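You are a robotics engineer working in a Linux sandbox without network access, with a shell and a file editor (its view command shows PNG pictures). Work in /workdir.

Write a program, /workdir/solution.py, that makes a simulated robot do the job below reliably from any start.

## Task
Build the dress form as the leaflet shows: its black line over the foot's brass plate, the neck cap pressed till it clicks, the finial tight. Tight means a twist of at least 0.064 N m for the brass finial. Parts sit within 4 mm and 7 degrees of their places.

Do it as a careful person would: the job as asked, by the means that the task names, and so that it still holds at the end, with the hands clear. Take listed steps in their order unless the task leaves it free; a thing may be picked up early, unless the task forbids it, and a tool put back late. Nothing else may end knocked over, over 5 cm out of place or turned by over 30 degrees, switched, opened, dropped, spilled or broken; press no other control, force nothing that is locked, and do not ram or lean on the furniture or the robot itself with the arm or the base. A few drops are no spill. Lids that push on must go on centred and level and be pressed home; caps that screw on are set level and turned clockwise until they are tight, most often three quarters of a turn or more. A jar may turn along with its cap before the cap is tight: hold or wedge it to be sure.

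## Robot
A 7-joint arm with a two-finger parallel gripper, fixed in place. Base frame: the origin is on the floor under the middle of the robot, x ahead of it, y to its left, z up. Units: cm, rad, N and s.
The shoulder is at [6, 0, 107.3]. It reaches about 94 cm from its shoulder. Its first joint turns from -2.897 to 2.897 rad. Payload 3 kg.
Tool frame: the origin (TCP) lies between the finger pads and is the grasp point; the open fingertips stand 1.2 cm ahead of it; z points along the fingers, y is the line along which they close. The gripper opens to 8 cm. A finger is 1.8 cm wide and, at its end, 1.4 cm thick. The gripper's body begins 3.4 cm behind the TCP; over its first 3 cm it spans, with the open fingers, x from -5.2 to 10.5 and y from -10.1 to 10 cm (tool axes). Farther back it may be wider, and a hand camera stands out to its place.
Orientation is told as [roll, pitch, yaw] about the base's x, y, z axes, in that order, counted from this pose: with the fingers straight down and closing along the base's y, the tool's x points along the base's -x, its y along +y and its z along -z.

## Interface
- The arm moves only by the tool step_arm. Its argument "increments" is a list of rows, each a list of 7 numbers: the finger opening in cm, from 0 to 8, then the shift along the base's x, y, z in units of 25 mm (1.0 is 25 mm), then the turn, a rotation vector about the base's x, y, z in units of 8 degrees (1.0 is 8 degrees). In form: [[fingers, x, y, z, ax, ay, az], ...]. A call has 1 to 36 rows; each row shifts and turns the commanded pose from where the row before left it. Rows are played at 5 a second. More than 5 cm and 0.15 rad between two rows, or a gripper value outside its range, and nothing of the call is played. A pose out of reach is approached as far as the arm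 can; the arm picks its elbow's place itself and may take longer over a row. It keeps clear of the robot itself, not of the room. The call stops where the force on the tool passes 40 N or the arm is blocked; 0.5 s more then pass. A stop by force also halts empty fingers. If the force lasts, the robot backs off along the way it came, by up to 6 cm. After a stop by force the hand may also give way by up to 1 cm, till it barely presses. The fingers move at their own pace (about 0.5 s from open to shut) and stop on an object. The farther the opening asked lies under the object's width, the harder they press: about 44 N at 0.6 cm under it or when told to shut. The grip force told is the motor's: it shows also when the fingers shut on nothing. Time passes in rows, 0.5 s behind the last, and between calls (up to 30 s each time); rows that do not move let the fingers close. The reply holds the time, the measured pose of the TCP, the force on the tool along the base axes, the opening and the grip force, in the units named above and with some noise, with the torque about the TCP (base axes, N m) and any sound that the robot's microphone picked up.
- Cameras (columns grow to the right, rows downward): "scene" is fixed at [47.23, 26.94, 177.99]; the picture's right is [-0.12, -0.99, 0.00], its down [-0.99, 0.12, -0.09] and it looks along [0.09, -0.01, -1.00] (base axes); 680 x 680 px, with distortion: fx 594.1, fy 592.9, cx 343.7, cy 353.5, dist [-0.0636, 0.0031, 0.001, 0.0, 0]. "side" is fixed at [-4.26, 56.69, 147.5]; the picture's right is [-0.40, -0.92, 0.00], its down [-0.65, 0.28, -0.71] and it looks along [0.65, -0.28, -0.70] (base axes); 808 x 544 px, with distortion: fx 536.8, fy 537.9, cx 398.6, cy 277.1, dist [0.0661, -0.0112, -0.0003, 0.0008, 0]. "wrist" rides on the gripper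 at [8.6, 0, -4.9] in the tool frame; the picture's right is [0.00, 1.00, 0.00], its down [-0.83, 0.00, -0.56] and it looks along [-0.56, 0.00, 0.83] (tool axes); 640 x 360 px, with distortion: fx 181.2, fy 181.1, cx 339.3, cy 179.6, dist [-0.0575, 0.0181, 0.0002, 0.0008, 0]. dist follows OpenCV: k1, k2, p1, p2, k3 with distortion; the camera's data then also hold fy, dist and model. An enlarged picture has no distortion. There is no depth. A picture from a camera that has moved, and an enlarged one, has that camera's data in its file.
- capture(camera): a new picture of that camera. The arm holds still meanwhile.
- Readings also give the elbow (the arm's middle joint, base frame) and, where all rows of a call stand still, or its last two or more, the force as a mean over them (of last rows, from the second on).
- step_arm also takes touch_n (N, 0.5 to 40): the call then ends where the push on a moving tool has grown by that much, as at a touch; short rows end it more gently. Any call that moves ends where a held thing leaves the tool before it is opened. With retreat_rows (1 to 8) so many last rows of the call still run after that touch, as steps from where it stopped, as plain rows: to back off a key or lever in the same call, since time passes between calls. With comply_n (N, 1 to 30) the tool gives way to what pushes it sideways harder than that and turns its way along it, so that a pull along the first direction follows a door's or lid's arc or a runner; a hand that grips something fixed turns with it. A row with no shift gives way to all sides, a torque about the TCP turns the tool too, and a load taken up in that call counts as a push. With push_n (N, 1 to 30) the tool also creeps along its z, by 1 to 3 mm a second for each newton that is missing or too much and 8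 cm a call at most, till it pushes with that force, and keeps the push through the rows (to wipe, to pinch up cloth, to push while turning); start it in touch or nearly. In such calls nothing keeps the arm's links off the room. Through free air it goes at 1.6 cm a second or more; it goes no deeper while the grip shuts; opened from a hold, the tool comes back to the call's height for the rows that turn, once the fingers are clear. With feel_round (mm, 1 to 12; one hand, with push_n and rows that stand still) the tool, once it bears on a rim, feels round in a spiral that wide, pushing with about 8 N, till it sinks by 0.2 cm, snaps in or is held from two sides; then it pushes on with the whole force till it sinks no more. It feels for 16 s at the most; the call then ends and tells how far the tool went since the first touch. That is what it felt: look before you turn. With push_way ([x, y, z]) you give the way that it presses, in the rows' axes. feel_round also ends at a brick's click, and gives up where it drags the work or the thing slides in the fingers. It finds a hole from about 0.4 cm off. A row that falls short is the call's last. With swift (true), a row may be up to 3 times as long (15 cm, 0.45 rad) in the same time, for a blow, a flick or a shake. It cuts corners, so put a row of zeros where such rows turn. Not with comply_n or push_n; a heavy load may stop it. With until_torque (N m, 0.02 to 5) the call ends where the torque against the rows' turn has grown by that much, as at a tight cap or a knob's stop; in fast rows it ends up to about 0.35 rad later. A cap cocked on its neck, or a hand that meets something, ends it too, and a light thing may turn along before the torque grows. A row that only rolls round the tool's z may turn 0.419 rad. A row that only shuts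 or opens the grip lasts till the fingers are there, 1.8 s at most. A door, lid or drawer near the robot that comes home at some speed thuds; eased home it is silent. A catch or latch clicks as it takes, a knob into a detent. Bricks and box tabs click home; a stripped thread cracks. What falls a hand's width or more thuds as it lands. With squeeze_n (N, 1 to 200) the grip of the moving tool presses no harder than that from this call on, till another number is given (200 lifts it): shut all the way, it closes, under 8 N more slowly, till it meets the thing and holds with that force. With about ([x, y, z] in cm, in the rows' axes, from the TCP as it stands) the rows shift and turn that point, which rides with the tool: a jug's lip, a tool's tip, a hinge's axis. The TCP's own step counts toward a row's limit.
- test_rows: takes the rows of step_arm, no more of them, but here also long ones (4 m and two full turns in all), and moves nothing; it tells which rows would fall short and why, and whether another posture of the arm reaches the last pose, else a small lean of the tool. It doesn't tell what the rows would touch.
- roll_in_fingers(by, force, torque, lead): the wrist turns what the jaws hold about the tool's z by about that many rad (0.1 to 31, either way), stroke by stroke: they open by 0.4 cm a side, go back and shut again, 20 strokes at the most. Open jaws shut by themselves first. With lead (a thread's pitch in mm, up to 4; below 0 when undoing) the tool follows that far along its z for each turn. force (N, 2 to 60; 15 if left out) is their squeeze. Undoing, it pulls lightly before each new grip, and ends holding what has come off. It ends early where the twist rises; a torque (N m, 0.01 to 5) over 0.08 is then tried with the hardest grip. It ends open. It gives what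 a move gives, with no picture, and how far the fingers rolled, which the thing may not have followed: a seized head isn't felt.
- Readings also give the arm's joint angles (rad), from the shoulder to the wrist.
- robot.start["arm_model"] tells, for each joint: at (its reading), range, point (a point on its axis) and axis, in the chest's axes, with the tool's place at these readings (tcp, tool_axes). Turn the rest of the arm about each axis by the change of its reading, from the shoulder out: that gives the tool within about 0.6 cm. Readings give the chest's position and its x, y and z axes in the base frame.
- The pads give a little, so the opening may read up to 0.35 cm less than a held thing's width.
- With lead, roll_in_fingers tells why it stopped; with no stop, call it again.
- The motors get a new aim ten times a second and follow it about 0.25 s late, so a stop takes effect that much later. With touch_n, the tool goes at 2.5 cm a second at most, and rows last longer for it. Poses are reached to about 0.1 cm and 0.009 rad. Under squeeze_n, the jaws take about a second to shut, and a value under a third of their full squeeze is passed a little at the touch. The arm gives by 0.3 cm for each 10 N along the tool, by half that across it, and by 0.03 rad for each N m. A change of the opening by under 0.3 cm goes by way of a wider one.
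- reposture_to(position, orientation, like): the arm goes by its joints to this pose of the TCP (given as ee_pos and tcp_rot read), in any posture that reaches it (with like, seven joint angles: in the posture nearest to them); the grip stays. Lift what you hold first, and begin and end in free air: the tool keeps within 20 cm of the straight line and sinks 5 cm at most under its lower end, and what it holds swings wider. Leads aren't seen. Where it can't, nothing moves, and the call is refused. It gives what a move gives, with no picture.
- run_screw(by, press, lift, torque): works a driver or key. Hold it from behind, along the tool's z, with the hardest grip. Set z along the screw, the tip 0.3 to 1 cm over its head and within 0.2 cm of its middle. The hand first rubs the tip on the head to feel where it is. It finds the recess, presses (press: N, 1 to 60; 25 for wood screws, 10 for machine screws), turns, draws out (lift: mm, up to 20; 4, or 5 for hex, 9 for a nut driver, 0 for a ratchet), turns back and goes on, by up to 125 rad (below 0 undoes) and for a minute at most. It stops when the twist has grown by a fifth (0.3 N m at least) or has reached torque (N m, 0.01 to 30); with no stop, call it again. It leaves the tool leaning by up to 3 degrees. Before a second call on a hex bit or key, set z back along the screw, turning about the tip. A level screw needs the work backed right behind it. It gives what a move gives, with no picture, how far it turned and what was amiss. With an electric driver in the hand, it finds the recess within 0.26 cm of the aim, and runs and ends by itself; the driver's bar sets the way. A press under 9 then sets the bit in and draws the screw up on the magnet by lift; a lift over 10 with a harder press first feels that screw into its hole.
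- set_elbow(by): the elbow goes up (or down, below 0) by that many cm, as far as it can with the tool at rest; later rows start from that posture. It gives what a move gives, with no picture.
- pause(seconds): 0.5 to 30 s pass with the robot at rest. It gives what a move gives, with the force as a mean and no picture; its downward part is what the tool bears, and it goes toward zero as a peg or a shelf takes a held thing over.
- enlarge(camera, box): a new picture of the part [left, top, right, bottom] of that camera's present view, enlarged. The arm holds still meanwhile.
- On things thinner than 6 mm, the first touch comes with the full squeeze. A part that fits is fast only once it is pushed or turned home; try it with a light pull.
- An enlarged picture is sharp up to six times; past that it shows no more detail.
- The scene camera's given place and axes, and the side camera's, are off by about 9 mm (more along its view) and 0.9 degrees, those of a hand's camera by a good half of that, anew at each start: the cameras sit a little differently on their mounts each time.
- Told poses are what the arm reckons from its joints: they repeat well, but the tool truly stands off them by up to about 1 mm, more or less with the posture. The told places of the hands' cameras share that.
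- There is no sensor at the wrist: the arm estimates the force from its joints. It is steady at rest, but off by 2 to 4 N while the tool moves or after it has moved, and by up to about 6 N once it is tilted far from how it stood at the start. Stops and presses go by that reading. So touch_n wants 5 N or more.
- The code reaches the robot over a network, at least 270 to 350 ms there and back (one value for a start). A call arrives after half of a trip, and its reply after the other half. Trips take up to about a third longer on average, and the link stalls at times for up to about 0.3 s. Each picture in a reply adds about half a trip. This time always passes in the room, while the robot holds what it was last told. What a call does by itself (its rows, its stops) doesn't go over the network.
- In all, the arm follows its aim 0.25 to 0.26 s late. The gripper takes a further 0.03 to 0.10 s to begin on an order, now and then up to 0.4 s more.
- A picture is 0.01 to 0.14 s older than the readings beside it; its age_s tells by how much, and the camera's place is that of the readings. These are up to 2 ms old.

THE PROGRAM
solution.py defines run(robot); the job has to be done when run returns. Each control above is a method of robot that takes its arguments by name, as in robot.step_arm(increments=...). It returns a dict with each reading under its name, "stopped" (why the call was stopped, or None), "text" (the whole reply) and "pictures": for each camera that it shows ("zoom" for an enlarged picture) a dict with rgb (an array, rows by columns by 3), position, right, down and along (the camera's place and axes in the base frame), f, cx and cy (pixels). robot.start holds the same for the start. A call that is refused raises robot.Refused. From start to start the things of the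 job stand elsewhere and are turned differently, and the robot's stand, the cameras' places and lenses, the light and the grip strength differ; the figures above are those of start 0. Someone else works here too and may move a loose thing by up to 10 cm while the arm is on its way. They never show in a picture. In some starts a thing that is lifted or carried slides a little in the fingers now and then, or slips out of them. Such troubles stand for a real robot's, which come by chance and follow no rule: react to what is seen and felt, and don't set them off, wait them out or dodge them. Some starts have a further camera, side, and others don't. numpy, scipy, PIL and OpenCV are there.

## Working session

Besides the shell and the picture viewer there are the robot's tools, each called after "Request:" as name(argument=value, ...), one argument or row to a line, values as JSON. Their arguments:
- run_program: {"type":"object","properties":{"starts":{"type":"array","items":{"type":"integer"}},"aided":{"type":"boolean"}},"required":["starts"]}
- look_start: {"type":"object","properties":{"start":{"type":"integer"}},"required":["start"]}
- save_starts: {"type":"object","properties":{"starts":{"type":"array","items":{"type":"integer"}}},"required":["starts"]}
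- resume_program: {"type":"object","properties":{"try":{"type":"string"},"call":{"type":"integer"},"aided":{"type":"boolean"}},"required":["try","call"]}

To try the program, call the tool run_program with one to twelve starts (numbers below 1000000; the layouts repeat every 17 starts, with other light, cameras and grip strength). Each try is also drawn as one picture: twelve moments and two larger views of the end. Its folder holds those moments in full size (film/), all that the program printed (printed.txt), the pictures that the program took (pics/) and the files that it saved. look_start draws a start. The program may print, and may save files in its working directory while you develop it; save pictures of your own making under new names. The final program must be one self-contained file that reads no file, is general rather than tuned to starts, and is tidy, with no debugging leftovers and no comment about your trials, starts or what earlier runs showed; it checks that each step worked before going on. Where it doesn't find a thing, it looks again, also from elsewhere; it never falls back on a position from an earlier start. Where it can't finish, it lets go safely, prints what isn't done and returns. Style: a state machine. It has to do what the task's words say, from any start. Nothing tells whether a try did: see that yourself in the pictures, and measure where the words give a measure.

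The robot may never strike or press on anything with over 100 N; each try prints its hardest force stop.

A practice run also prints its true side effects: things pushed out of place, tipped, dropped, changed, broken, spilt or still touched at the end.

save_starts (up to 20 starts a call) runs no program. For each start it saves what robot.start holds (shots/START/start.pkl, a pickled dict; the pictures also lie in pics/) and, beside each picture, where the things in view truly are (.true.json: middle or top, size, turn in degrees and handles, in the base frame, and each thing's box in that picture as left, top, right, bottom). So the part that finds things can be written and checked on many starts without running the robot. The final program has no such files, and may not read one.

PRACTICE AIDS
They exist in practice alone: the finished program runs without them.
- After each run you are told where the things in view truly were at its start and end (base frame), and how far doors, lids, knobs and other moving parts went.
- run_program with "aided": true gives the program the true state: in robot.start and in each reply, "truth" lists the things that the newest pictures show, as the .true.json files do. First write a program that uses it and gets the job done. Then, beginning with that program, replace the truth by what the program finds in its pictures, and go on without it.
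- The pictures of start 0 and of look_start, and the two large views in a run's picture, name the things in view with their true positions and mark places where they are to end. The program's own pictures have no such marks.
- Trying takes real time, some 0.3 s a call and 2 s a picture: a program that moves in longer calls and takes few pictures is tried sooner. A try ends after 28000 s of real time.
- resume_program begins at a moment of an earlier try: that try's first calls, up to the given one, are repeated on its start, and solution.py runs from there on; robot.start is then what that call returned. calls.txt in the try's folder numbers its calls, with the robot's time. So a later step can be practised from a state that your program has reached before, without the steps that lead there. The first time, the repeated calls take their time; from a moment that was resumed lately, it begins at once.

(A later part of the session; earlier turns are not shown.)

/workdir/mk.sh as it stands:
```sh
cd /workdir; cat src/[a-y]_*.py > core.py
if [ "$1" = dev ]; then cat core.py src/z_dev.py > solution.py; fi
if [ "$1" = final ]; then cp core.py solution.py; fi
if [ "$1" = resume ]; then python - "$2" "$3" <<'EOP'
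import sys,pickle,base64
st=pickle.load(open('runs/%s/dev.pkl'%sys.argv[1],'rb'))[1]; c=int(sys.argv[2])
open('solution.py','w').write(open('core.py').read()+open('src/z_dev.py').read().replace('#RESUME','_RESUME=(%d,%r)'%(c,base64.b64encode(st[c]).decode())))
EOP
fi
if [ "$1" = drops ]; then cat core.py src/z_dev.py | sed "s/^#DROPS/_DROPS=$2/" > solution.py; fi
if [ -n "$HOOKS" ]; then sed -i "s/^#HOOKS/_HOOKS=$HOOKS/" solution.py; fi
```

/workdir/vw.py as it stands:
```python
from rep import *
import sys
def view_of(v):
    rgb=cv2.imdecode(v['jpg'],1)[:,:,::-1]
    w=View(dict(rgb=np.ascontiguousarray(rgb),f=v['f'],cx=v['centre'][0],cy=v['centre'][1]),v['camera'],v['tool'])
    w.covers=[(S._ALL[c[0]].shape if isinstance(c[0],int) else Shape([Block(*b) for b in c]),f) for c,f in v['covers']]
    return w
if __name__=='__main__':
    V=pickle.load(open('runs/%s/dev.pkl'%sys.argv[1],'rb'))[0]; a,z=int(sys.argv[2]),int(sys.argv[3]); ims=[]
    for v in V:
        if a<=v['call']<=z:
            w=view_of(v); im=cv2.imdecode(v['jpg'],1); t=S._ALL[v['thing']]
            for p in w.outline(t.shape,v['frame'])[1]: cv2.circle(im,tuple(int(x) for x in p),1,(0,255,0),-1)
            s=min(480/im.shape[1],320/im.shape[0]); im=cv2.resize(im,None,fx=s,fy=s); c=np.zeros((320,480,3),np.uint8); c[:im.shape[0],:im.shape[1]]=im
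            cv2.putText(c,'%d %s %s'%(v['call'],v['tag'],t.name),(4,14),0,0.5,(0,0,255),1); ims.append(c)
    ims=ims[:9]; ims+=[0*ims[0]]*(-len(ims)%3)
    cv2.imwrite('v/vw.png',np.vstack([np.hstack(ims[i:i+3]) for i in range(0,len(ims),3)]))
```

Request:
run_program(
  starts=[700,707,602,604,603,605,606,607],
  aided=true,
)

```text
start 700: the program ran to its end; ended at 1119 s after 531 calls; force stops 0; side effects: none; picture: runs/041_start700/film.png
truly, at the start (base frame, cm): dress form foot middle [52.2, 20.2, 75.2], turned -42.0 degrees; pin cushion middle [47.7, 39.9, 75.7], turned -115.0 degrees; turned post middle [40.1, 34.4, 79.6], turned -45.0 degrees; oval plate middle [15.7, 42.7, 76.2], turned -56.0 degrees; hip section middle [83.2, -0.1, 78.2], turned 37.0 degrees; waist section middle [29.3, 40.1, 78.1], turned 2.0 degrees; bust section middle [72.0, 8.5, 77.9], turned 40.0 degrees; shoulder section middle [33.3, 59.0, 78.1], turned -95.0 degrees; neck cap middle [56.9, 10.7, 75.6], turned -108.0 degrees; brass finial middle [58.2, -10.7, 75.4], turned 176.0 degrees
truly, at the end (base frame, cm): dress form foot middle [52.2, 20.2, 75.2], turned -42.0 degrees; pin cushion middle [52.4, 20.2, 77.3], turned -137.0 degrees; turned post middle [52.3, 20.2, 79.5], turned 139.0 degrees; oval plate middle [52.3, 20.3, 84.0], turned 139.0 degrees; hip section middle [52.4, 20.4, 86.9], turned -42.0 degrees; waist section middle [52.3, 20.3, 91.6], turned -40.0 degrees; bust section middle [52.1, 19.9, 96.0], turned -40.0 degrees; shoulder section middle [52.3, 20.0, 100.4], turned -40.0 degrees; neck cap middle [52.3, 20.1, 104.0], turned -22.0 degrees; brass finial middle [52.3, 20.1, 105.7], turned -164.0 degrees
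pin cushion, grasp: it is no longer where it was measured
pin cushion, inspect: it is not where it was thought to be
The dress form is built.
real 1322 s, clock 1118, calls 531

start 707: the program ran to its end; ended at 888 s after 384 calls; force stops 0; side effects: none; picture: runs/041_start707/film.png
truly, at the start (base frame, cm): dress form foot middle [50.5, 40.8, 75.2], turned -72.0 degrees; pin cushion middle [16.4, 64.5, 75.6], turned 102.0 degrees; turned post middle [33.0, 48.6, 79.6], turned -45.0 degrees; oval plate middle [39.4, 69.3, 75.4], turned 146.0 degrees; hip section middle [79.3, 17.6, 78.2], turned -51.0 degrees; waist section middle [25.1, 40.9, 78.1], turned -96.0 degrees; bust section middle [43.3, 23.8, 77.1], turned -136.0 degrees; shoulder section middle [25.4, 72.0, 78.1], turned 69.0 degrees; neck cap middle [60.8, 0.4, 75.9], turned -91.0 degrees; brass finial middle [63.2, 28.5, 76.2], turned -6.0 degrees; dress form parts board middle [27.4, 54.2, 75.2], turned -45.0 degrees
truly, at the end (base frame, cm): dress form foot middle [50.5, 40.8, 75.2], turned -72.0 degrees; pin cushion middle [50.5, 40.9, 77.3], turned -13.0 degrees; turned post middle [50.5, 40.8, 79.5], turned -71.0 degrees; oval plate middle [50.5, 40.8, 84.0], turned -70.0 degrees; hip section middle [50.7, 41.0, 86.9], turned -69.0 degrees; waist section middle [50.6, 40.9, 91.6], turned -70.0 degrees; bust section middle [50.1, 40.8, 96.0], turned -70.0 degrees; shoulder section middle [50.4, 40.9, 100.4], turned -71.0 degrees; neck cap middle [50.5, 40.9, 104.2], turned -70.0 degrees; brass finial middle [50.5, 40.9, 105.8], turned 40.0 degrees
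The dress form is built.
real 1115 s, clock 888, calls 384

start 602: the program ran to its end; ended at 1534 s after 709 calls; force stops 1, the hardest at 40 N; side effects: none; picture: runs/041_start602/film.png
truly, at the start (base frame, cm): dress form foot middle [63.1, 30.3, 75.2], turned 158.0 degrees; pin cushion middle [37.5, 24.9, 74.9], turned 14.0 degrees; turned post middle [47.2, 41.5, 79.6], turned -45.0 degrees; oval plate middle [23.8, 49.6, 76.2], turned 28.0 degrees; hip section middle [82.7, 17.9, 78.2], turned -3.0 degrees; waist section middle [55.8, 43.7, 78.1], turned 139.0 degrees; bust section middle [79.0, 1.3, 77.9], turned -70.0 degrees; shoulder section middle [34.4, 41.3, 78.1], turned -168.0 degrees; neck cap middle [56.0, 15.3, 75.1], turned -58.0 degrees; brass finial middle [66.8, 1.8, 76.2], turned -135.0 degrees; dress form parts board middle [79.3, 9.3, 74.4], turned -45.0 degrees
truly, at the end (base frame, cm): dress form foot middle [63.1, 30.3, 75.2], turned 158.0 degrees; pin cushion middle [63.1, 30.4, 77.3], turned -174.0 degrees; turned post middle [63.1, 30.3, 79.5], turned -23.0 degrees; oval plate middle [63.1, 30.3, 84.0], turned 155.0 degrees; hip section middle [63.0, 30.1, 86.9], turned 156.0 degrees; waist section middle [63.2, 30.3, 91.6], turned 155.0 degrees; bust section middle [63.4, 30.6, 96.0], turned 154.0 degrees; shoulder section middle [63.2, 30.4, 100.4], turned 155.0 degrees; neck cap middle [34.4, 50.8, 75.9], turned -12.0 degrees; brass finial middle [34.4, 50.8, 78.2], turned -133.0 degrees
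waist section, carry: it has left the fingers
waist section, carry: it has left the fingers
neck cap, inspect: it is not where it was thought to be
neck cap, inspect: it is not where it was thought to be
neck cap, inspect: it is not where it was thought to be
neck cap, inspect: it is not where it was thought to be
neck cap, inspect: it is not where it was thought to be
neck cap, seek: no clear way
neck cap, seek: no clear way
Not done: the neck cap, the finial, the check of the black line over the brass plate
real 1805 s, clock 1534, calls 709

start 604: the program ran to its end; ended at 1262 s after 576 calls; force stops 0; side effects: none; picture: runs/041_start604/film.png
truly, at the start (base frame, cm): dress form foot middle [50.8, 26.7, 75.2], turned 55.0 degrees; pin cushion middle [53.0, 50.9, 75.7], turned -59.0 degrees; turned post middle [43.2, 45.3, 79.6], turned -47.0 degrees; oval plate middle [33.9, 51.1, 76.2], turned 121.0 degrees; hip section middle [87.2, 12.3, 78.2], turned 99.0 degrees; waist section middle [29.2, 64.7, 77.9], turned 105.0 degrees; bust section middle [65.6, 21.6, 77.9], turned -46.0 degrees; shoulder section middle [18.8, 50.2, 78.1], turned -80.0 degrees; neck cap middle [64.5, -2.0, 75.7], turned -160.0 degrees; brass finial middle [76.4, -3.2, 76.2], turned -31.0 degrees; dress form parts board middle [37.8, 51.2, 75.2], turned -47.0 degrees
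truly, at the end (base frame, cm): dress form foot middle [50.8, 26.7, 75.2], turned 55.0 degrees; pin cushion middle [50.7, 26.6, 77.3], turned 131.0 degrees; turned post middle [50.8, 26.6, 79.5], turned 55.0 degrees; oval plate middle [50.8, 26.6, 84.0], turned 56.0 degrees; hip section middle [50.7, 26.7, 86.9], turned 54.0 degrees; waist section middle [50.8, 26.6, 91.6], turned 54.0 degrees; bust section middle [51.2, 26.3, 96.0], turned 54.0 degrees; shoulder section middle [50.9, 26.5, 100.4], turned 52.0 degrees; neck cap middle [64.4, 4.6, 75.9], turned -38.0 degrees; brass finial middle [64.4, 4.6, 78.2], turned -169.0 degrees
neck cap, inspect: it is not where it was thought to be
neck cap, inspect: it is not where it was thought to be
neck cap, inspect: it is not where it was thought to be
neck cap, inspect: it is not where it was thought to be
neck cap, inspect: it is not where it was thought to be
neck cap, inspect: no place from which to see the neck cap
neck cap, inspect: no place from which to see the neck cap
neck cap, inspect: no place from which to see the neck cap
neck cap, inspect: no place from which to see the neck cap
neck cap, inspect: no place from which to see the neck cap
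neck cap, inspect: no place from which to see the neck cap
neck cap, inspect: no place from which to see the neck cap
neck cap, inspect: no place from which to see the neck cap
Not done: the neck cap, the finial, the check of the black line over the brass plate
real 1491 s, clock 1262, calls 576

start 603: the program ran to its end; ended at 1434 s after 654 calls; force stops 0; side effects: none; picture: runs/041_start603/film.png
truly, at the start (base frame, cm): dress form foot middle [41.2, 40.7, 75.2], turned -36.0 degrees; pin cushion middle [27.6, 60.7, 75.7], turned -102.0 degrees; turned post middle [36.6, 59.2, 79.6], turned -45.0 degrees; oval plate middle [10.9, 63.4, 76.2], turned 174.0 degrees; hip section middle [81.8, 18.8, 78.0], turned -123.0 degrees; waist section middle [22.2, 70.0, 78.1], turned 83.0 degrees; bust section middle [61.3, 24.4, 77.9], turned 83.0 degrees; shoulder section middle [43.9, 67.5, 78.1], turned 131.0 degrees; neck cap middle [55.3, 52.5, 75.1], turned 39.0 degrees; brass finial middle [70.5, 40.0, 76.2], turned -1.0 degrees; dress form parts board middle [67.0, 25.0, 74.4], turned -36.0 degrees
truly, at the end (base frame, cm): dress form foot middle [41.2, 40.8, 75.2], turned -36.0 degrees; pin cushion middle [41.2, 40.7, 77.3], turned -162.0 degrees; turned post middle [41.2, 40.8, 79.5], turned 144.0 degrees; oval plate middle [41.2, 40.8, 84.0], turned -35.0 degrees; hip section middle [41.3, 40.9, 86.9], turned -37.0 degrees; waist section middle [41.2, 40.9, 91.6], turned -36.0 degrees; bust section middle [41.0, 40.5, 96.0], turned -35.0 degrees; shoulder section middle [41.1, 40.7, 100.4], turned -34.0 degrees; neck cap middle [41.2, 40.8, 104.0], turned -145.0 degrees; brass finial middle [41.2, 40.8, 105.7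], turned 22.0 degrees
neck cap, grasp: it is no longer where it was measured
neck cap, inspect: it is not where it was thought to be
neck cap, carry: the arm was stopped: stopped in row 14: the held thing left the tool; the commanded pose is now the measured one
neck cap, inspect: it is not where it was thought to be
pin cushion, carry: the arm was stopped: stopped in row 16: the held thing left the tool; the commanded pose is now the measured one
pin cushion, carry: it has left the fingers
bust section, seat: it did not go onto its seat
finial, seat: it did not go onto its seat
The dress form is built.
real 1751 s, clock 1434, calls 654

start 605: the program ran to its end; ended at 971 s after 409 calls; force stops 0; side effects: none; picture: runs/041_start605/film.png
truly, at the start (base frame, cm): dress form foot middle [50.5, 40.8, 75.2], turned -72.0 degrees; pin cushion middle [16.4, 64.5, 75.6], turned 102.0 degrees; turned post middle [33.0, 48.6, 79.6], turned -45.0 degrees; oval plate middle [39.4, 69.3, 75.4], turned 146.0 degrees; hip section middle [79.3, 17.6, 78.2], turned -51.0 degrees; waist section middle [25.1, 40.9, 78.1], turned -96.0 degrees; bust section middle [43.3, 23.8, 77.1], turned -136.0 degrees; shoulder section middle [25.4, 72.0, 78.1], turned 69.0 degrees; neck cap middle [60.8, 0.4, 75.9], turned -91.0 degrees; brass finial middle [63.2, 28.5, 76.2], turned -6.0 degrees; dress form parts board middle [27.4, 54.2, 75.2], turned -45.0 degrees
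truly, at the end (base frame, cm): dress form foot middle [50.5, 40.8, 75.2], turned -72.0 degrees; pin cushion middle [50.6, 40.9, 77.3], turned -15.0 degrees; turned post middle [50.5, 40.8, 79.5], turned -72.0 degrees; oval plate middle [50.5, 40.8, 84.0], turned -71.0 degrees; hip section middle [50.7, 40.8, 86.9], turned -71.0 degrees; waist section middle [50.5, 40.8, 91.6], turned -73.0 degrees; bust section middle [50.1, 40.6, 96.0], turned -73.0 degrees; shoulder section middle [50.4, 40.7, 100.4], turned -71.0 degrees; neck cap middle [50.5, 40.7, 104.0], turned -177.0 degrees; brass finial middle [50.5, 40.7, 105.7], turned 41.0 degrees
finial, seat: it did not go onto its seat
The dress form is built.
real 1256 s, clock 971, calls 409

start 606: the program ran to its end; ended at 1195 s after 528 calls; force stops 0; side effects: none; picture: runs/041_start606/film.png
truly, at the start (base frame, cm): dress form foot middle [57.7, 28.1, 75.2], turned 155.0 degrees; pin cushion middle [44.5, 59.0, 75.7], turned -44.0 degrees; turned post middle [47.2, 41.5, 79.6], turned -45.0 degrees; oval plate middle [27.8, 47.6, 76.2], turned 158.0 degrees; hip section middle [74.8, 19.8, 78.2], turned 99.0 degrees; waist section middle [34.6, 62.2, 77.9], turned -110.0 degrees; bust section middle [45.9, 18.5, 77.1], turned 132.0 degrees; shoulder section middle [51.3, 49.4, 78.1], turned -21.0 degrees; neck cap middle [73.3, 8.6, 75.9], turned 23.0 degrees; brass finial middle [56.3, 8.7, 75.4], turned 31.0 degrees; dress form parts board middle [41.5, 47.2, 75.2], turned -45.0 degrees
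truly, at the end (base frame, cm): dress form foot middle [57.7, 28.1, 75.2], turned 155.0 degrees; pin cushion middle [57.7, 28.1, 77.3], turned 36.0 degrees; turned post middle [57.7, 28.1, 79.5], turned 157.0 degrees; oval plate middle [57.7, 28.1, 84.0], turned 158.0 degrees; hip section middle [57.6, 27.9, 86.9], turned 155.0 degrees; waist section middle [57.7, 28.1, 91.6], turned 156.0 degrees; bust section middle [57.9, 28.5, 96.0], turned 157.0 degrees; shoulder section middle [57.7, 28.3, 100.4], turned 157.0 degrees; neck cap middle [57.7, 28.2, 104.0], turned -90.0 degrees; brass finial middle [57.7, 28.2, 105.7], turned 22.0 degrees
neck cap, inspect: it is not where it was thought to be
The dress form is built.
real 1437 s, clock 1195, calls 528

start 607: the program ran to its end; ended at 1470 s after 788 calls; force stops 0; side effects: form finial on the floor; picture: runs/041_start607/film.png
truly, at the start (base frame, cm): dress form foot middle [58.3, 29.3, 75.2], turned -85.0 degrees; pin cushion middle [53.5, 3.8, 75.3], turned -158.0 degrees; turned post middle [43.6, 38.0, 79.6], turned -45.0 degrees; oval plate middle [24.1, 32.6, 75.9], turned 160.0 degrees; hip section middle [82.6, -1.6, 78.2], turned -18.0 degrees; waist section middle [32.0, 38.4, 78.1], turned -50.0 degrees; bust section middle [74.7, 20.3, 77.9], turned 147.0 degrees; shoulder section middle [50.7, 59.8, 77.3], turned -162.0 degrees; neck cap middle [42.2, 19.1, 75.1], turned -64.0 degrees; brass finial middle [50.4, 12.9, 75.4], turned -122.0 degrees; dress form parts board middle [38.0, 43.6, 75.2], turned -45.0 degrees; dress form leaflet middle [77.2, 42.3, 87.3], turned -46.0 degrees
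truly, at the end (base frame, cm): dress form foot middle [58.3, 29.3, 75.2], turned -85.0 degrees; pin cushion middle [58.3, 29.3, 77.3], turned -154.0 degrees; turned post middle [58.3, 29.3, 79.5], turned 95.0 degrees; oval plate middle [58.3, 29.3, 84.0], turned 95.0 degrees; hip section middle [58.6, 29.3, 86.9], turned -85.0 degrees; waist section middle [58.4, 29.3, 91.6], turned -85.0 degrees; bust section middle [58.0, 29.2, 96.0], turned -85.0 degrees; shoulder section middle [58.3, 29.2, 100.4], turned -85.0 degrees; neck cap middle [58.4, 29.2, 104.2], turned -137.0 degrees; brass finial middle [14.1, -61.4, 1.4], turned -36.0 degrees
shoulder section, seat: it has left the fingers
finial, inspect: it is not where it was thought to be
finial, inspect: it is not where it was thought to be
finial, inspect: it is not where it was thought to be
finial, inspect: it is not where it was thought to be
finial, inspect: it is not where it was thought to be
finial, seek: no clear way
finial, seek: no clear way
Not done: the finial, the check of the black line over the brass plate
real 1582 s, clock 1470, calls 788
```

```bash
cd /workdir && cp final_040.py solution.py; L=runs/041_start604/log.txt; n=$(grep -n "HOOK" $L | head -1 | cut -d: -f1); sed -n "$((n-8)),+62p" $L | cut -c1-230; echo ------; L=runs/041_start606/log.txt; grep -n "HOOK\|PRESS\|push_n': [23]\|snap\|SEAT\|PRINT" $L | cut -c1-200 | tail -22; echo -----; grep -n "HOOK\|PRESS\|push_n': [23]\|snap\|SEAT\|PRINT\|thud" runs/041_start607/log.txt | cut -c1-200 | tail -24 | head -16
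```

```text
   in_hand 0.89 shift [-0.03  0.    0.02] turn [-0.04 -0.04 -0.01] err [ 0.01  0.02 -0.01] yaw 0.0 tilt 0.2/1
   fit seat shoulder section [0.73] moved [ 0.01  0.   -0.06] -0.2 err [ 0.   -0.05 -0.04] yaw 0.5 tilt 0.1/0
     #317 step_arm {'touch_n': 6} [50.78, 26.6, 104.33] F [0.1, -0.7, 0.9] open 2.77 stopped in row 24: the force on the tool changed by as much as was asked; the commanded pose now lies on the row's line, as far along as the tool
   creep from [0.02 0.03 1.44] to [0.03 0.03 0.38] turn [-0.12 -0.23  0.27]
== #319 t=608 real 682 INSPECT neck cap  j3 0.23 dq 0.24 
   recognise neck cap 0.89 [0.89] moved [0.05 0.01 0.03] err [ 0.04 -0.   -0.03] yaw 0.0 tilt 1.0/0 cpu 0.1
   recognise neck cap 0.88 [0.9  0.86] moved [-0.03  0.01  0.  ] err [ 0.02 -0.01 -0.02] yaw 0.0 tilt 0.9/0 cpu 0.2
== #326 t=618 real 690 PRESS neck cap  j3 0.05 dq 0.06 
HOOK press skipped, clicked so far: False
== #326 t=618 real 690 INSPECT neck cap  j3 0.05 dq 0.06 
   recognise neck cap 0.89 [0.89] moved [ 0.01 -0.03 -0.03] err [ 0.02 -0.04 -0.05] yaw 0.0 tilt 0.6/0 cpu 0.1
   recognise neck cap 0.89 [0.89 0.89] moved [-0.05  0.03  0.06] err [-0.02 -0.    0.01] yaw 0.0 tilt 1.0/0 cpu 0.2
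== #331 t=626 real 698 CHOOSE neck cap  j3 0.00 dq 0.00 
== #331 t=626 real 698 INSPECT finial  j3 0.00 dq 0.00 
   recognise finial 0.84 [0.84] moved [ 0.12 -0.07  0.42] err [ 0.11 -0.   -0.07] yaw 0.0 tilt 0.6/0 cpu 0.1
   recognise finial 0.86 [0.86 0.86] moved [-0.02  0.01  0.03] err [ 0.09  0.01 -0.05] yaw 0.0 tilt 0.6/0 cpu 0.1
== #346 t=649 real 715 PLAN finial  j3 0.23 dq 0.17 
== #346 t=649 real 716 GRASP finial  j3 0.23 dq 0.17 grip pitch 24 cost 1.7
   fit grasp finial [0.9] moved [-0.01  0.02  0.02] -0.0 err [ 0.08  0.03 -0.03] yaw 0.0 tilt 0.9/0
     #353 step_arm {'touch_n': 6} [76.5, -3.21, 76.78] F [0.2, -0.3, -0.1] open 4.48 
   creep from [-0.88  0.9   2.81] to [ 0.03 -0.03 -0.04] turn [ 0.12 -0.16 -0.29]
     #354 step_arm {'squeeze_n': 40} [76.5, -3.2, 76.78] F [0.2, -0.7, -0.2] open 2.18 
== #355 t=668 real 732 CARRY finial  j3 -0.03 dq 0.00 
   in_hand 0.90 shift [-0.02  0.   -0.03] turn [0.11 0.85 0.31] err [ 0.01 -0.03 -0.08] yaw 0.0 tilt 0.3/0
== #357 t=674 real 741 SEAT finial  j3 0.08 dq 0.08 
   in_hand 0.89 shift [-0.02  0.    0.02] turn [0.03 0.19 0.06] err [-0.05 -0.01 -0.  ] yaw 0.0 tilt 0.2/0
   fit seat neck cap [0.91] moved [ 0.07 -0.04 -0.04] -0.0 err [ 0.05 -0.04 -0.03] yaw 0.0 tilt 1.0/0
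     #365 step_arm {'touch_n': 6} [50.81, 26.58, 107.01] F [0.6, 0.3, 0.8] open 2.18 stopped in row 9: the force on the tool changed by as much as was asked; the commanded pose now lies on the row's line, as far along as the tool 
   creep from [0.05 0.02 1.14] to [-0.    0.05  0.51] turn [-0.04 -0.31 -0.19]
== #367 t=688 real 759 INSPECT finial  j3 0.09 dq 0.09 
   recognise finial 0.86 [0.86] moved [-0.05 -0.06  0.01] err [ 0.02 -0.05 -0.03] yaw 0.0 tilt 1.1/0 cpu 0.2
   recognise finial 0.85 [0.89 0.81] moved [ 0.03  0.06 -0.  ] err [ 0.05 -0.02 -0.04] yaw 0.0 tilt 1.0/0 cpu 0.3
== #373 t=697 real 768 SCREW finial  j3 0.15 dq 0.16 
     #379 roll_in_fingers {'by': 8, 'force': 15, 'torque': 0.1, 'lead': 1.0} [50.93, 26.61, 106.78] F [0.3, -1.2, -1.1] open 3.5 fingers rolled: 7.994 | strokes: 4
     #381 roll_in_fingers {'by': 8, 'force': 15, 'torque': 0.1, 'lead': 1.0} [50.78, 26.6, 106.73] F [0.1, 0.2, -0.3] open 3.5 fingers rolled: 7.994 | strokes: 4
     #383 roll_in_fingers {'by': 8, 'force': 15, 'torque': 0.1, 'lead': 1.0} [50.96, 26.49, 106.75] F [0.1, 0.0, -0.4] open 3.5 fingers rolled: 7.994 | strokes: 4
     #385 roll_in_fingers {'by': 8, 'force': 15, 'torque': 0.1, 'lead': 1.0} [50.79, 26.71, 106.7] F [-0.2, -0.3, -0.6] open 3.5 fingers rolled: 7.994 | strokes: 4
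     #387 roll_in_fingers {'by': 8, 'force': 15, 'torque': 0.1, 'lead': 1.0} [50.86, 26.58, 106.67] F [0.1, 1.1, -0.5] open 3.53 fingers rolled: 7.994 | strokes: 4
     #389 roll_in_fingers {'by': 8, 'force': 15, 'torque': 0.1, 'lead': 1.0} [50.89, 26.51, 106.55] F [-0.3, 0.1, -0.8] open 3.5 fingers rolled: 7.994 | strokes: 4
     #391 roll_in_fingers {'by': 8, 'force': 15, 'torque': 0.1, 'lead': 1.0} [50.81, 26.59, 106.63] F [0.1, 0.3, -0.6] open 3.53 fingers rolled: 7.994 | strokes: 4
     #393 roll_in_fingers {'by': 8, 'force': 15, 'torque': 0.1, 'lead': 1.0} [50.81, 26.42, 106.61] F [0.0, 0.6, -0.5] open 3.53 fingers rolled: 7.994 | strokes: 4
== #396 t=971 real 1175 INSPECT finial  j3 0.23 dq 0.24 
   recognise finial 0.90 [0.9] moved [-0.02 -0.1  -0.  ] err [ 0.01 -0.09 -0.04] yaw 0.0 tilt 1.0/0 cpu 0.1
   recognise finial 0.87 [0.91 0.83] moved [ 0.02  0.02 -0.03] err [ 0.02 -0.08 -0.06] yaw 0.0 tilt 0.6/0 cpu 0.2
== #400 t=977 real 1182 TAKE_OFF finial  j3 0.05 dq 0.05 
== #400 t=977 real 1182 CHOOSE finial  j3 0.05 dq 0.05 
== #400 t=977 real 1182 INSPECT finial staging j3 0.05 dq 0.05 
   recognise finial 0.92 [0.92] moved [ 0.07 -0.03  0.08] err [ 0.09 -0.11  0.02] yaw 0.0 tilt 0.8/0 cpu 0.1
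   recognise finial 0.85 [0.88 0.82] moved [-0.08  0.04 -0.06] err [ 0.01 -0.06 -0.04] yaw 0.0 tilt 0.9/0 cpu 0.2
== #404 t=984 real 1189 PLAN finial staging j3 0.12 dq 0.14 
== #404 t=984 real 1190 GRASP finial staging j3 0.12 dq 0.14 grip pitch 0 cost 0.0
   fit grasp finial [0.88] moved [-0.03  0.03  0.02] -0.0 err [ 0.   -0.04 -0.02] yaw 0.0 tilt 0.4/0
     #410 step_arm {'touch_n': 6} [50.82, 26.62, 106.74] F [0.2, -0.2, 0.2] open 4.4 
   creep from [ 0.03 -0.03  2.96] to [ 0.01  0.04 -0.03] turn [ 0.08 -0.1   0.23]
     #411 step_arm {'squeeze_n': 40} [50.82, 26.62, 106.76] F [-0.3, -0.3, 0.6] open 2.16 
== #412 t=1001 real 1207 CARRY finial staging j3 0.13 dq 0.14 
   in_hand 0.81 shift [ 0.01 -0.   -0.01] turn [ 0.04  0.55 -0.  ] err [-0.04 -0.02 -0.09] yaw 0.0 tilt 0.7/0
== #415 t=1008 real 1217 PUT_ASIDE finial staging j3 -0.06 dq 0.06 lean 0
   in_hand 0.84 shift [ 0.    0.01 -0.  ] turn [-0.08 -0.05  0.01] err [-0.04 -0.05 -0.05] yaw 0.0 tilt 0.4/1
     #420 step_arm {'touch_n': 6} [64.4, 4.61, 77.8] F [-2.1, 0.0, 1.7] open 2.18 stopped in row 1: the force on the tool changed by as much as was asked; the commanded pose now lies on the row's line, as far along as the tool got
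   creep from [0.22 0.04 2.52] to [0.18 0.04 2.53] turn [ 0.08 -0.3  -0.23]
== #422 t=1017 real 1230 CHOOSE finial staging j3 -0.06 dq 0.06 
== #422 t=1017 real 1230 INSPECT neck cap  j3 -0.06 dq 0.06 
------
33:== #60 t=140 real 174 SEAT pin cushion  j3 0.12 dq 0.12 
53:== #93 t=200 real 240 SEAT post  j3 0.00 dq 0.00 
74:== #132 t=274 real 333 SEAT oval plate  j3 -0.06 dq 0.06 
96:== #160 t=324 real 395 SEAT hip section  j3 -0.02 dq 0.02 
120:== #196 t=393 real 465 SEAT waist section  j3 -0.18 dq 0.18 
144:== #223 t=445 real 521 SEAT bust section  j3 0.14 dq 0.14 
168:== #260 t=521 real 593 SEAT shoulder section  j3 -0.09 dq 0.09 
190:== #295 t=592 real 660 SEAT neck cap  j3 -0.01 dq 0.01 
198:== #309 t=615 real 694 PRESS neck cap  j3 -0.09 dq 0.09 
199:     #315 step_arm {'push_n': 24} [57.95, 28.12, 105.49] F [0.7, -0.2, 24.4] open 1.08 heard: snap
208:HOOK rebuild
241:== #363 t=732 real 810 SEAT shoulder section  j3 -0.10 dq 0.10 
257:PRINT neck cap, inspect: it is not where it was thought to be
265:== #418 t=836 real 929 PRESS neck cap  j3 0.12 dq 0.13 
266:     #424 step_arm {'push_n': 24} [57.87, 28.15, 105.48] F [-1.5, -0.5, 24.9] open 1.12 
267:     #425 step_arm {'push_n': 30} [57.97, 28.16, 105.47] F [-1.6, -0.4, 28.6] open 1.12 
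271:== #432 t=864 real 959 PRESS neck cap  j3 0.02 dq 0.03 
272:     #438 step_arm {'push_n': 24} [57.94, 28.06, 105.5] F [-2.5, -0.6, 24.2] open 1.08 
273:     #439 step_arm {'push_n': 30} [57.99, 28.12, 105.47] F [-0.9, 1.2, 29.3] open 1.08 
289:== #462 t=925 real 1021 SEAT finial  j3 0.07 dq 0.07 
327:PRINT The dress form is built.
-----
189:== #288 t=571 real 618 SEAT neck cap  j3 0.03 dq 0.03 
197:== #302 t=595 real 644 PRESS neck cap  j3 0.14 dq 0.15 
198:     #308 step_arm {'push_n': 24} [58.52, 29.33, 105.41] F [-0.7, -1.0, 24.3] open 1.18 heard: snap
207:HOOK rebuild
240:     #359 step_arm {} [60.37, 29.81, 107.88] F [0.4, -0.4, 0.2] open 0.34 heard: thud
241:== #361 t=711 real 767 SEAT shoulder section  j3 0.09 dq 0.09 
242:PRINT shoulder section, seat: it has left the fingers
244:     #362 step_arm {} [58.01, 34.3, 109.32] F [-0.4, -0.2, 0.7] open 4.86 heard: thud
268:== #403 t=796 real 853 SEAT shoulder section  j3 0.00 dq 0.00 
322:== #488 t=982 real 1060 SEAT neck cap  j3 -0.08 dq 0.08 
327:     #497 step_arm {} [58.42, 29.31, 104.25] F [0.0, -1.8, 0.0] open 5.02 heard: snap
331:== #502 t=1006 real 1089 PRESS neck cap  j3 0.04 dq 0.04 
332:     #508 step_arm {'push_n': 24} [58.56, 29.31, 105.54] F [-0.4, -1.5, 24.3] open 1.06 
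348:== #532 t=1066 real 1144 SEAT finial  j3 0.17 dq 0.17 
353:     #542 step_arm {} [58.47, 29.59, 106.56] F [-0.1, 0.7, 1.8] open 4.48 heard: thud, thud
354:     #543 step_arm {} [60.66, 30.99, 110.25] F [-0.5, -0.8, 1.6] open 4.48 heard: thud, thud, thud, thud
```

```bash
cd /workdir && sed -n '318,362p' runs/041_start607/log.txt | cut -c1-260; for r in 603 605; do L=runs/041_start$r/log.txt; n=$(grep -n "HOOK" $L | head -1 | cut -d: -f1); echo "--- $r"; sed -n "$n,+22p" $L | cut -c1-200; done; sh mk.sh dev; python vw.py 041_start607 524 552; cp final_040.py solution.py
```

```text
   creep from [0.07 0.02 3.  ] to [0.05 0.09 0.04] turn [-0.06  0.21 -0.05]
     #483 step_arm {'squeeze_n': 40} [30.8, 52.05, 76.16] F [-0.4, -1.6, 0.6] open 2.81 
== #484 t=974 real 1048 CARRY neck cap  j3 -0.08 dq 0.10 
   in_hand 0.91 shift [ 0.02 -0.02 -0.02] turn [-0.74 -0.17 -0.01] err [ 0.05 -0.05  0.02] yaw 0.0 tilt 1.1/1
== #488 t=982 real 1060 SEAT neck cap  j3 -0.08 dq 0.08 
   in_hand 0.89 shift [-0.02  0.01  0.01] turn [-0.31  0.02 -0.  ] err [ 0.07  0.07 -0.04] yaw 0.0 tilt 0.4/1
   fit seat shoulder section [0.76] moved [ 0.07  0.02 -0.02] 0.5 err [ 0.07  0.06 -0.06] yaw 0.1 tilt 0.3/0
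     #496 step_arm {'touch_n': 6} [58.42, 29.31, 104.25] F [-0.2, -1.6, 1.3] open 2.81 stopped in row 23: the force on the tool changed by as much as was asked; the commanded pose now lies on the row's line, as far along as the tool got
   creep from [-0.03 -0.04  1.41] to [0.05 0.03 0.38] turn [-0.49  0.25 -0.23]
     #497 step_arm {} [58.42, 29.31, 104.25] F [0.0, -1.8, 0.0] open 5.02 heard: snap
== #498 t=1000 real 1084 INSPECT neck cap  j3 -0.07 dq 0.07 
   recognise neck cap 0.92 [0.92] moved [-0.04 -0.05  0.03] err [ 0.01  0.05 -0.1 ] yaw 0.0 tilt 1.0/0 cpu 0.1
   recognise neck cap 0.92 [0.93 0.9 ] moved [-0.02 -0.    0.04] err [-0.01  0.03 -0.06] yaw 0.0 tilt 0.9/0 cpu 0.2
== #502 t=1006 real 1089 PRESS neck cap  j3 0.04 dq 0.04 
     #508 step_arm {'push_n': 24} [58.56, 29.31, 105.54] F [-0.4, -1.5, 24.3] open 1.06 
== #510 t=1023 real 1103 INSPECT neck cap  j3 0.10 dq 0.10 
   recognise neck cap 0.89 [0.89] moved [ 0.02  0.03 -0.  ] err [ 0.01  0.08 -0.07] yaw 0.0 tilt 1.3/0 cpu 0.1
   recognise neck cap 0.90 [0.91 0.9 ] moved [-0.01 -0.02  0.04] err [ 0.01  0.05 -0.03] yaw 0.0 tilt 1.0/0 cpu 0.2
== #515 t=1030 real 1110 CHOOSE neck cap  j3 0.03 dq 0.03 
== #515 t=1030 real 1110 INSPECT finial  j3 0.03 dq 0.03 
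   recognise finial 0.87 [0.87] moved [ 0.03  0.02 -0.04] err [-0.01  0.03 -0.1 ] yaw 0.0 tilt 1.0/0 cpu 0.1
   recognise finial 0.87 [0.9  0.84] moved [-0.03 -0.02  0.03] err [-0.05  0.02 -0.07] yaw 0.0 tilt 0.7/0 cpu 0.2
== #523 t=1044 real 1122 PLAN finial  j3 0.10 dq 0.09 
== #523 t=1044 real 1122 GRASP finial  j3 0.10 dq 0.09 grip pitch 0 cost 0.0
   fit grasp finial [0.89] moved [0.01 0.   0.02] 0.0 err [-0.04  0.02 -0.05] yaw 0.0 tilt 0.5/0
     #528 step_arm {'touch_n': 6} [50.32, 12.95, 75.76] F [-0.4, -1.8, 0.4] open 4.45 
   creep from [0.06 0.06 3.03] to [-0.02  0.03  0.02] turn [ 0.17 -0.02  0.42]
     #529 step_arm {'squeeze_n': 40} [50.31, 12.95, 75.75] F [-0.3, -1.7, 0.7] open 2.17 
== #530 t=1060 real 1135 CARRY finial  j3 0.06 dq 0.07 
   in_hand 0.89 shift [-0.01 -0.02  0.03] turn [ 0.33  0.14 -0.  ] err [-0.   -0.02 -0.14] yaw 0.0 tilt 0.3/0
== #532 t=1066 real 1144 SEAT finial  j3 0.17 dq 0.17 
   in_hand 0.56 shift [ 0.19 -0.02 -0.03] turn [ -0.06 -35.02  -0.38] err [-0.24 -0.07  0.17] yaw 0.0 tilt 34.9/15
   fit seat neck cap [0.87] moved [0.02 0.04 0.02] 0.0 err [ 0.02  0.09 -0.  ] yaw 0.0 tilt 1.1/0
     #540 step_arm {'touch_n': 6} [58.77, 29.54, 106.66] F [-0.5, 0.9, 3.5] open 2.32 stopped in row 8: the force on the tool changed by as much as was asked; the commanded pose now lies on the row's line, as far along as the tool got
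   creep from [ 0.03 -0.01  1.1 ] to [0.07 0.01 0.63] turn [-0.13  0.07 -0.32]
     #542 step_arm {} [58.47, 29.59, 106.56] F [-0.1, 0.7, 1.8] open 4.48 heard: thud, thud
     #543 step_arm {} [60.66, 30.99, 110.25] F [-0.5, -0.8, 1.6] open 4.48 heard: thud, thud, thud, thud
== #543 t=1082 real 1169 INSPECT finial  j3 0.13 dq 0.13 
   recognise finial 0.60 [0.6] moved [-1.84 -1.21  0.29] err [ 42.01  89.32 105.2 ] yaw 0.0 tilt 13.5/180 cpu 0.1
   recognise finial 0.16 [0.17 0.15] moved [ 2.73 -0.23  0.46] err [ 44.27  89.47 105.48] yaw 0.0 tilt 33.8/180 cpu 0.2
   find_form 0.71 err [ 0.    0.03 -0.26] yaw 0.0 tilt 0.3/0
PRINT finial, inspect: it is not where it was thought to be
== #563 t=1114 real 1197 RECOVER finial  j3 -0.08 dq 0.10 
== #564 t=1116 real 1199 CHOOSE finial  j3 -0.08 dq 0.10 
== #564 t=1116 real 1199 SEEK finial  j3 -0.08 dq 0.10 
--- 603
HOOK finial aimed aside
   in_hand 0.90 shift [-0.  0.  0.] turn [-0.1  -0.02  0.01] err [-0.05 -0.08 -0.14] yaw 0.0 tilt 0.3/0
   fit seat neck cap [0.88] moved [0.01 0.04 0.02] 0.0 err [-0.07 -0.02  0.03] yaw 0.0 tilt 0.2/0
     #577 step_arm {'touch_n': 6} [41.71, 40.79, 106.78] F [-0.1, -0.3, -0.2] open 2.18 stopped in row 8: the force on the tool changed by as much as was asked; the commanded pose now lies on the row'
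   creep from [ 0.03 -0.02  1.14] to [-0.    0.06  0.81] turn [-0.11 -0.03 -0.05]
     #578 step_arm {'push_n': 10} [41.71, 40.81, 106.74] F [0.0, -0.8, 9.2] open 2.18 
     #579 step_arm {'push_n': 10, 'feel_round': 4} [41.81, 40.81, 106.75] F [0.5, 0.6, 6.8] open 2.18 the tool went since the first touch: [0.1, 0.01, 0.01]
PRINT finial, seat: it did not go onto its seat
== #579 t=1160 real 1329 RECOVER finial  j3 0.17 dq 0.17 
== #580 t=1162 real 1332 CARRY finial  j3 0.17 dq 0.17 
   in_hand 0.89 shift [ 0.01  0.   -0.01] turn [-0.04  0.02  0.01] err [-0.04 -0.12 -0.16] yaw 0.0 tilt 0.1/0
== #582 t=1164 real 1336 SEAT finial  j3 0.19 dq 0.19 
   in_hand 0.89 shift [-0.02 -0.    0.01] turn [-0.02  0.11 -0.02] err [-0.05 -0.08 -0.07] yaw 0.0 tilt 0.5/0
   fit seat neck cap [0.86] moved [0.01 0.01 0.03] 0.0 err [-0.06 -0.01  0.04] yaw 0.0 tilt 0.2/0
     #590 step_arm {'touch_n': 6} [41.3, 40.76, 106.64] F [-0.2, -0.6, -1.4] open 2.18 stopped in row 9: the force on the tool changed by as much as was asked; the commanded pose now lies on the row's
   creep from [-0.    0.    1.19] to [-0.    0.02  0.67] turn [-0.14 -0.15 -0.34]
     #591 step_arm {'push_n': 10} [41.37, 40.77, 106.63] F [-0.2, -0.4, 10.1] open 2.18 
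== #594 t=1182 real 1364 INSPECT finial  j3 0.19 dq 0.19 
   recognise finial 0.85 [0.85] moved [-0.01 -0.16 -0.11] err [-0.07 -0.08 -0.08] yaw 0.0 tilt 1.5/0 cpu 0.1
   recognise finial 0.82 [0.91 0.73] moved [ 0.02  0.08 -0.01] err [-0.03 -0.03 -0.09] yaw 0.0 tilt 1.0/0 cpu 0.2
== #600 t=1190 real 1372 SCREW finial  j3 0.17 dq 0.18 
     #606 roll_in_fingers {'by': 8, 'force': 15, 'torque': 0.1, 'lead': 1.0} [41.32, 40.59, 106.53] F [-0.3, -0.1, -2.0] open 3.5 fingers rolled: 7.994 | strokes: 4
     #608 roll_in_fingers {'by': 8, 'force': 15, 'torque': 0.1, 'lead': 1.0} [41.39, 40.65, 106.46] F [0.1, -0.1, -1.2] open 3.5 fingers rolled: 7.994 | strokes: 4
--- 605
HOOK finial aimed aside
   in_hand 0.88 shift [-0.01  0.01  0.01] turn [-0.03 -0.01 -0.06] err [ 0.04  0.03 -0.14] yaw 0.0 tilt 0.2/0
   fit seat neck cap [0.96] moved [ 0.02 -0.02 -0.03] 0.0 err [ 0.06 -0.03  0.02] yaw 0.0 tilt 1.1/0
     #338 step_arm {'touch_n': 6} [51.04, 40.87, 107.17] F [-2.0, 0.0, 0.5] open 2.21 stopped in row 6: the force on the tool changed by as much as was asked; the commanded pose now lies on the row's 
   creep from [-0.04 -0.03  1.11] to [-0.01  0.02  0.81] turn [ 0.44  0.3  -0.15]
     #339 step_arm {'push_n': 10} [51.13, 40.94, 107.14] F [-2.1, -0.5, 9.7] open 2.21 
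     #340 step_arm {'push_n': 10, 'feel_round': 4} [51.19, 40.95, 107.15] F [-1.2, 0.6, 9.3] open 2.21 the tool went since the first touch: [0.07, 0.01, 0.0]
PRINT finial, seat: it did not go onto its seat
== #340 t=700 real 810 RECOVER finial  j3 0.18 dq 0.18 
== #341 t=702 real 813 CARRY finial  j3 0.18 dq 0.18 
   in_hand 0.86 shift [ 0.01 -0.   -0.  ] turn [0.04 0.31 0.11] err [-0.05  0.04 -0.1 ] yaw 0.0 tilt 0.6/1
== #343 t=705 real 817 SEAT finial  j3 0.17 dq 0.16 
   in_hand 0.89 shift [-0.01  0.    0.  ] turn [0.   0.01 0.  ] err [ 0.05  0.01 -0.14] yaw 0.0 tilt 0.2/0
   fit seat neck cap [0.96] moved [ 0.02  0.04 -0.03] 0.0 err [0.07 0.01 0.02] yaw 0.0 tilt 1.1/0
     #351 step_arm {'touch_n': 6} [50.66, 40.91, 106.9] F [-1.9, 0.0, 1.7] open 2.21 stopped in row 9: the force on the tool changed by as much as was asked; the commanded pose now lies on the row's l
   creep from [-0.02  0.05  1.14] to [0.02 0.02 0.54] turn [-0.09 -0.2  -0.03]
== #353 t=719 real 840 INSPECT finial  j3 0.18 dq 0.18 
   recognise finial 0.90 [0.9] moved [-0.04 -0.01 -0.03] err [-0.    0.06 -0.1 ] yaw 0.0 tilt 1.5/0 cpu 0.2
   recognise finial 0.87 [0.87 0.87] moved [ 0.02 -0.02  0.01] err [-0.    0.05 -0.09] yaw 0.0 tilt 1.1/0 cpu 0.3
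== #358 t=728 real 849 SCREW finial  j3 0.09 dq 0.09 
     #364 roll_in_fingers {'by': 8, 'force': 15, 'torque': 0.1, 'lead': 1.0} [50.47, 40.88, 106.54] F [-1.1, 0.0, 0.6] open 3.51 fingers rolled: 7.994 | strokes: 4
     #366 roll_in_fingers {'by': 8, 'force': 15, 'torque': 0.1, 'lead': 1.0} [50.36, 40.97, 106.44] F [-2.0, 0.5, -0.3] open 3.51 fingers rolled: 7.994 | strokes: 4
     #368 roll_in_fingers {'by': 8, 'force': 15, 'torque': 0.1, 'lead': 1.0} [50.58, 40.85, 106.35] F [-2.2, 0.8, -0.3] open 3.51 fingers rolled: 7.994 | strokes: 4
```

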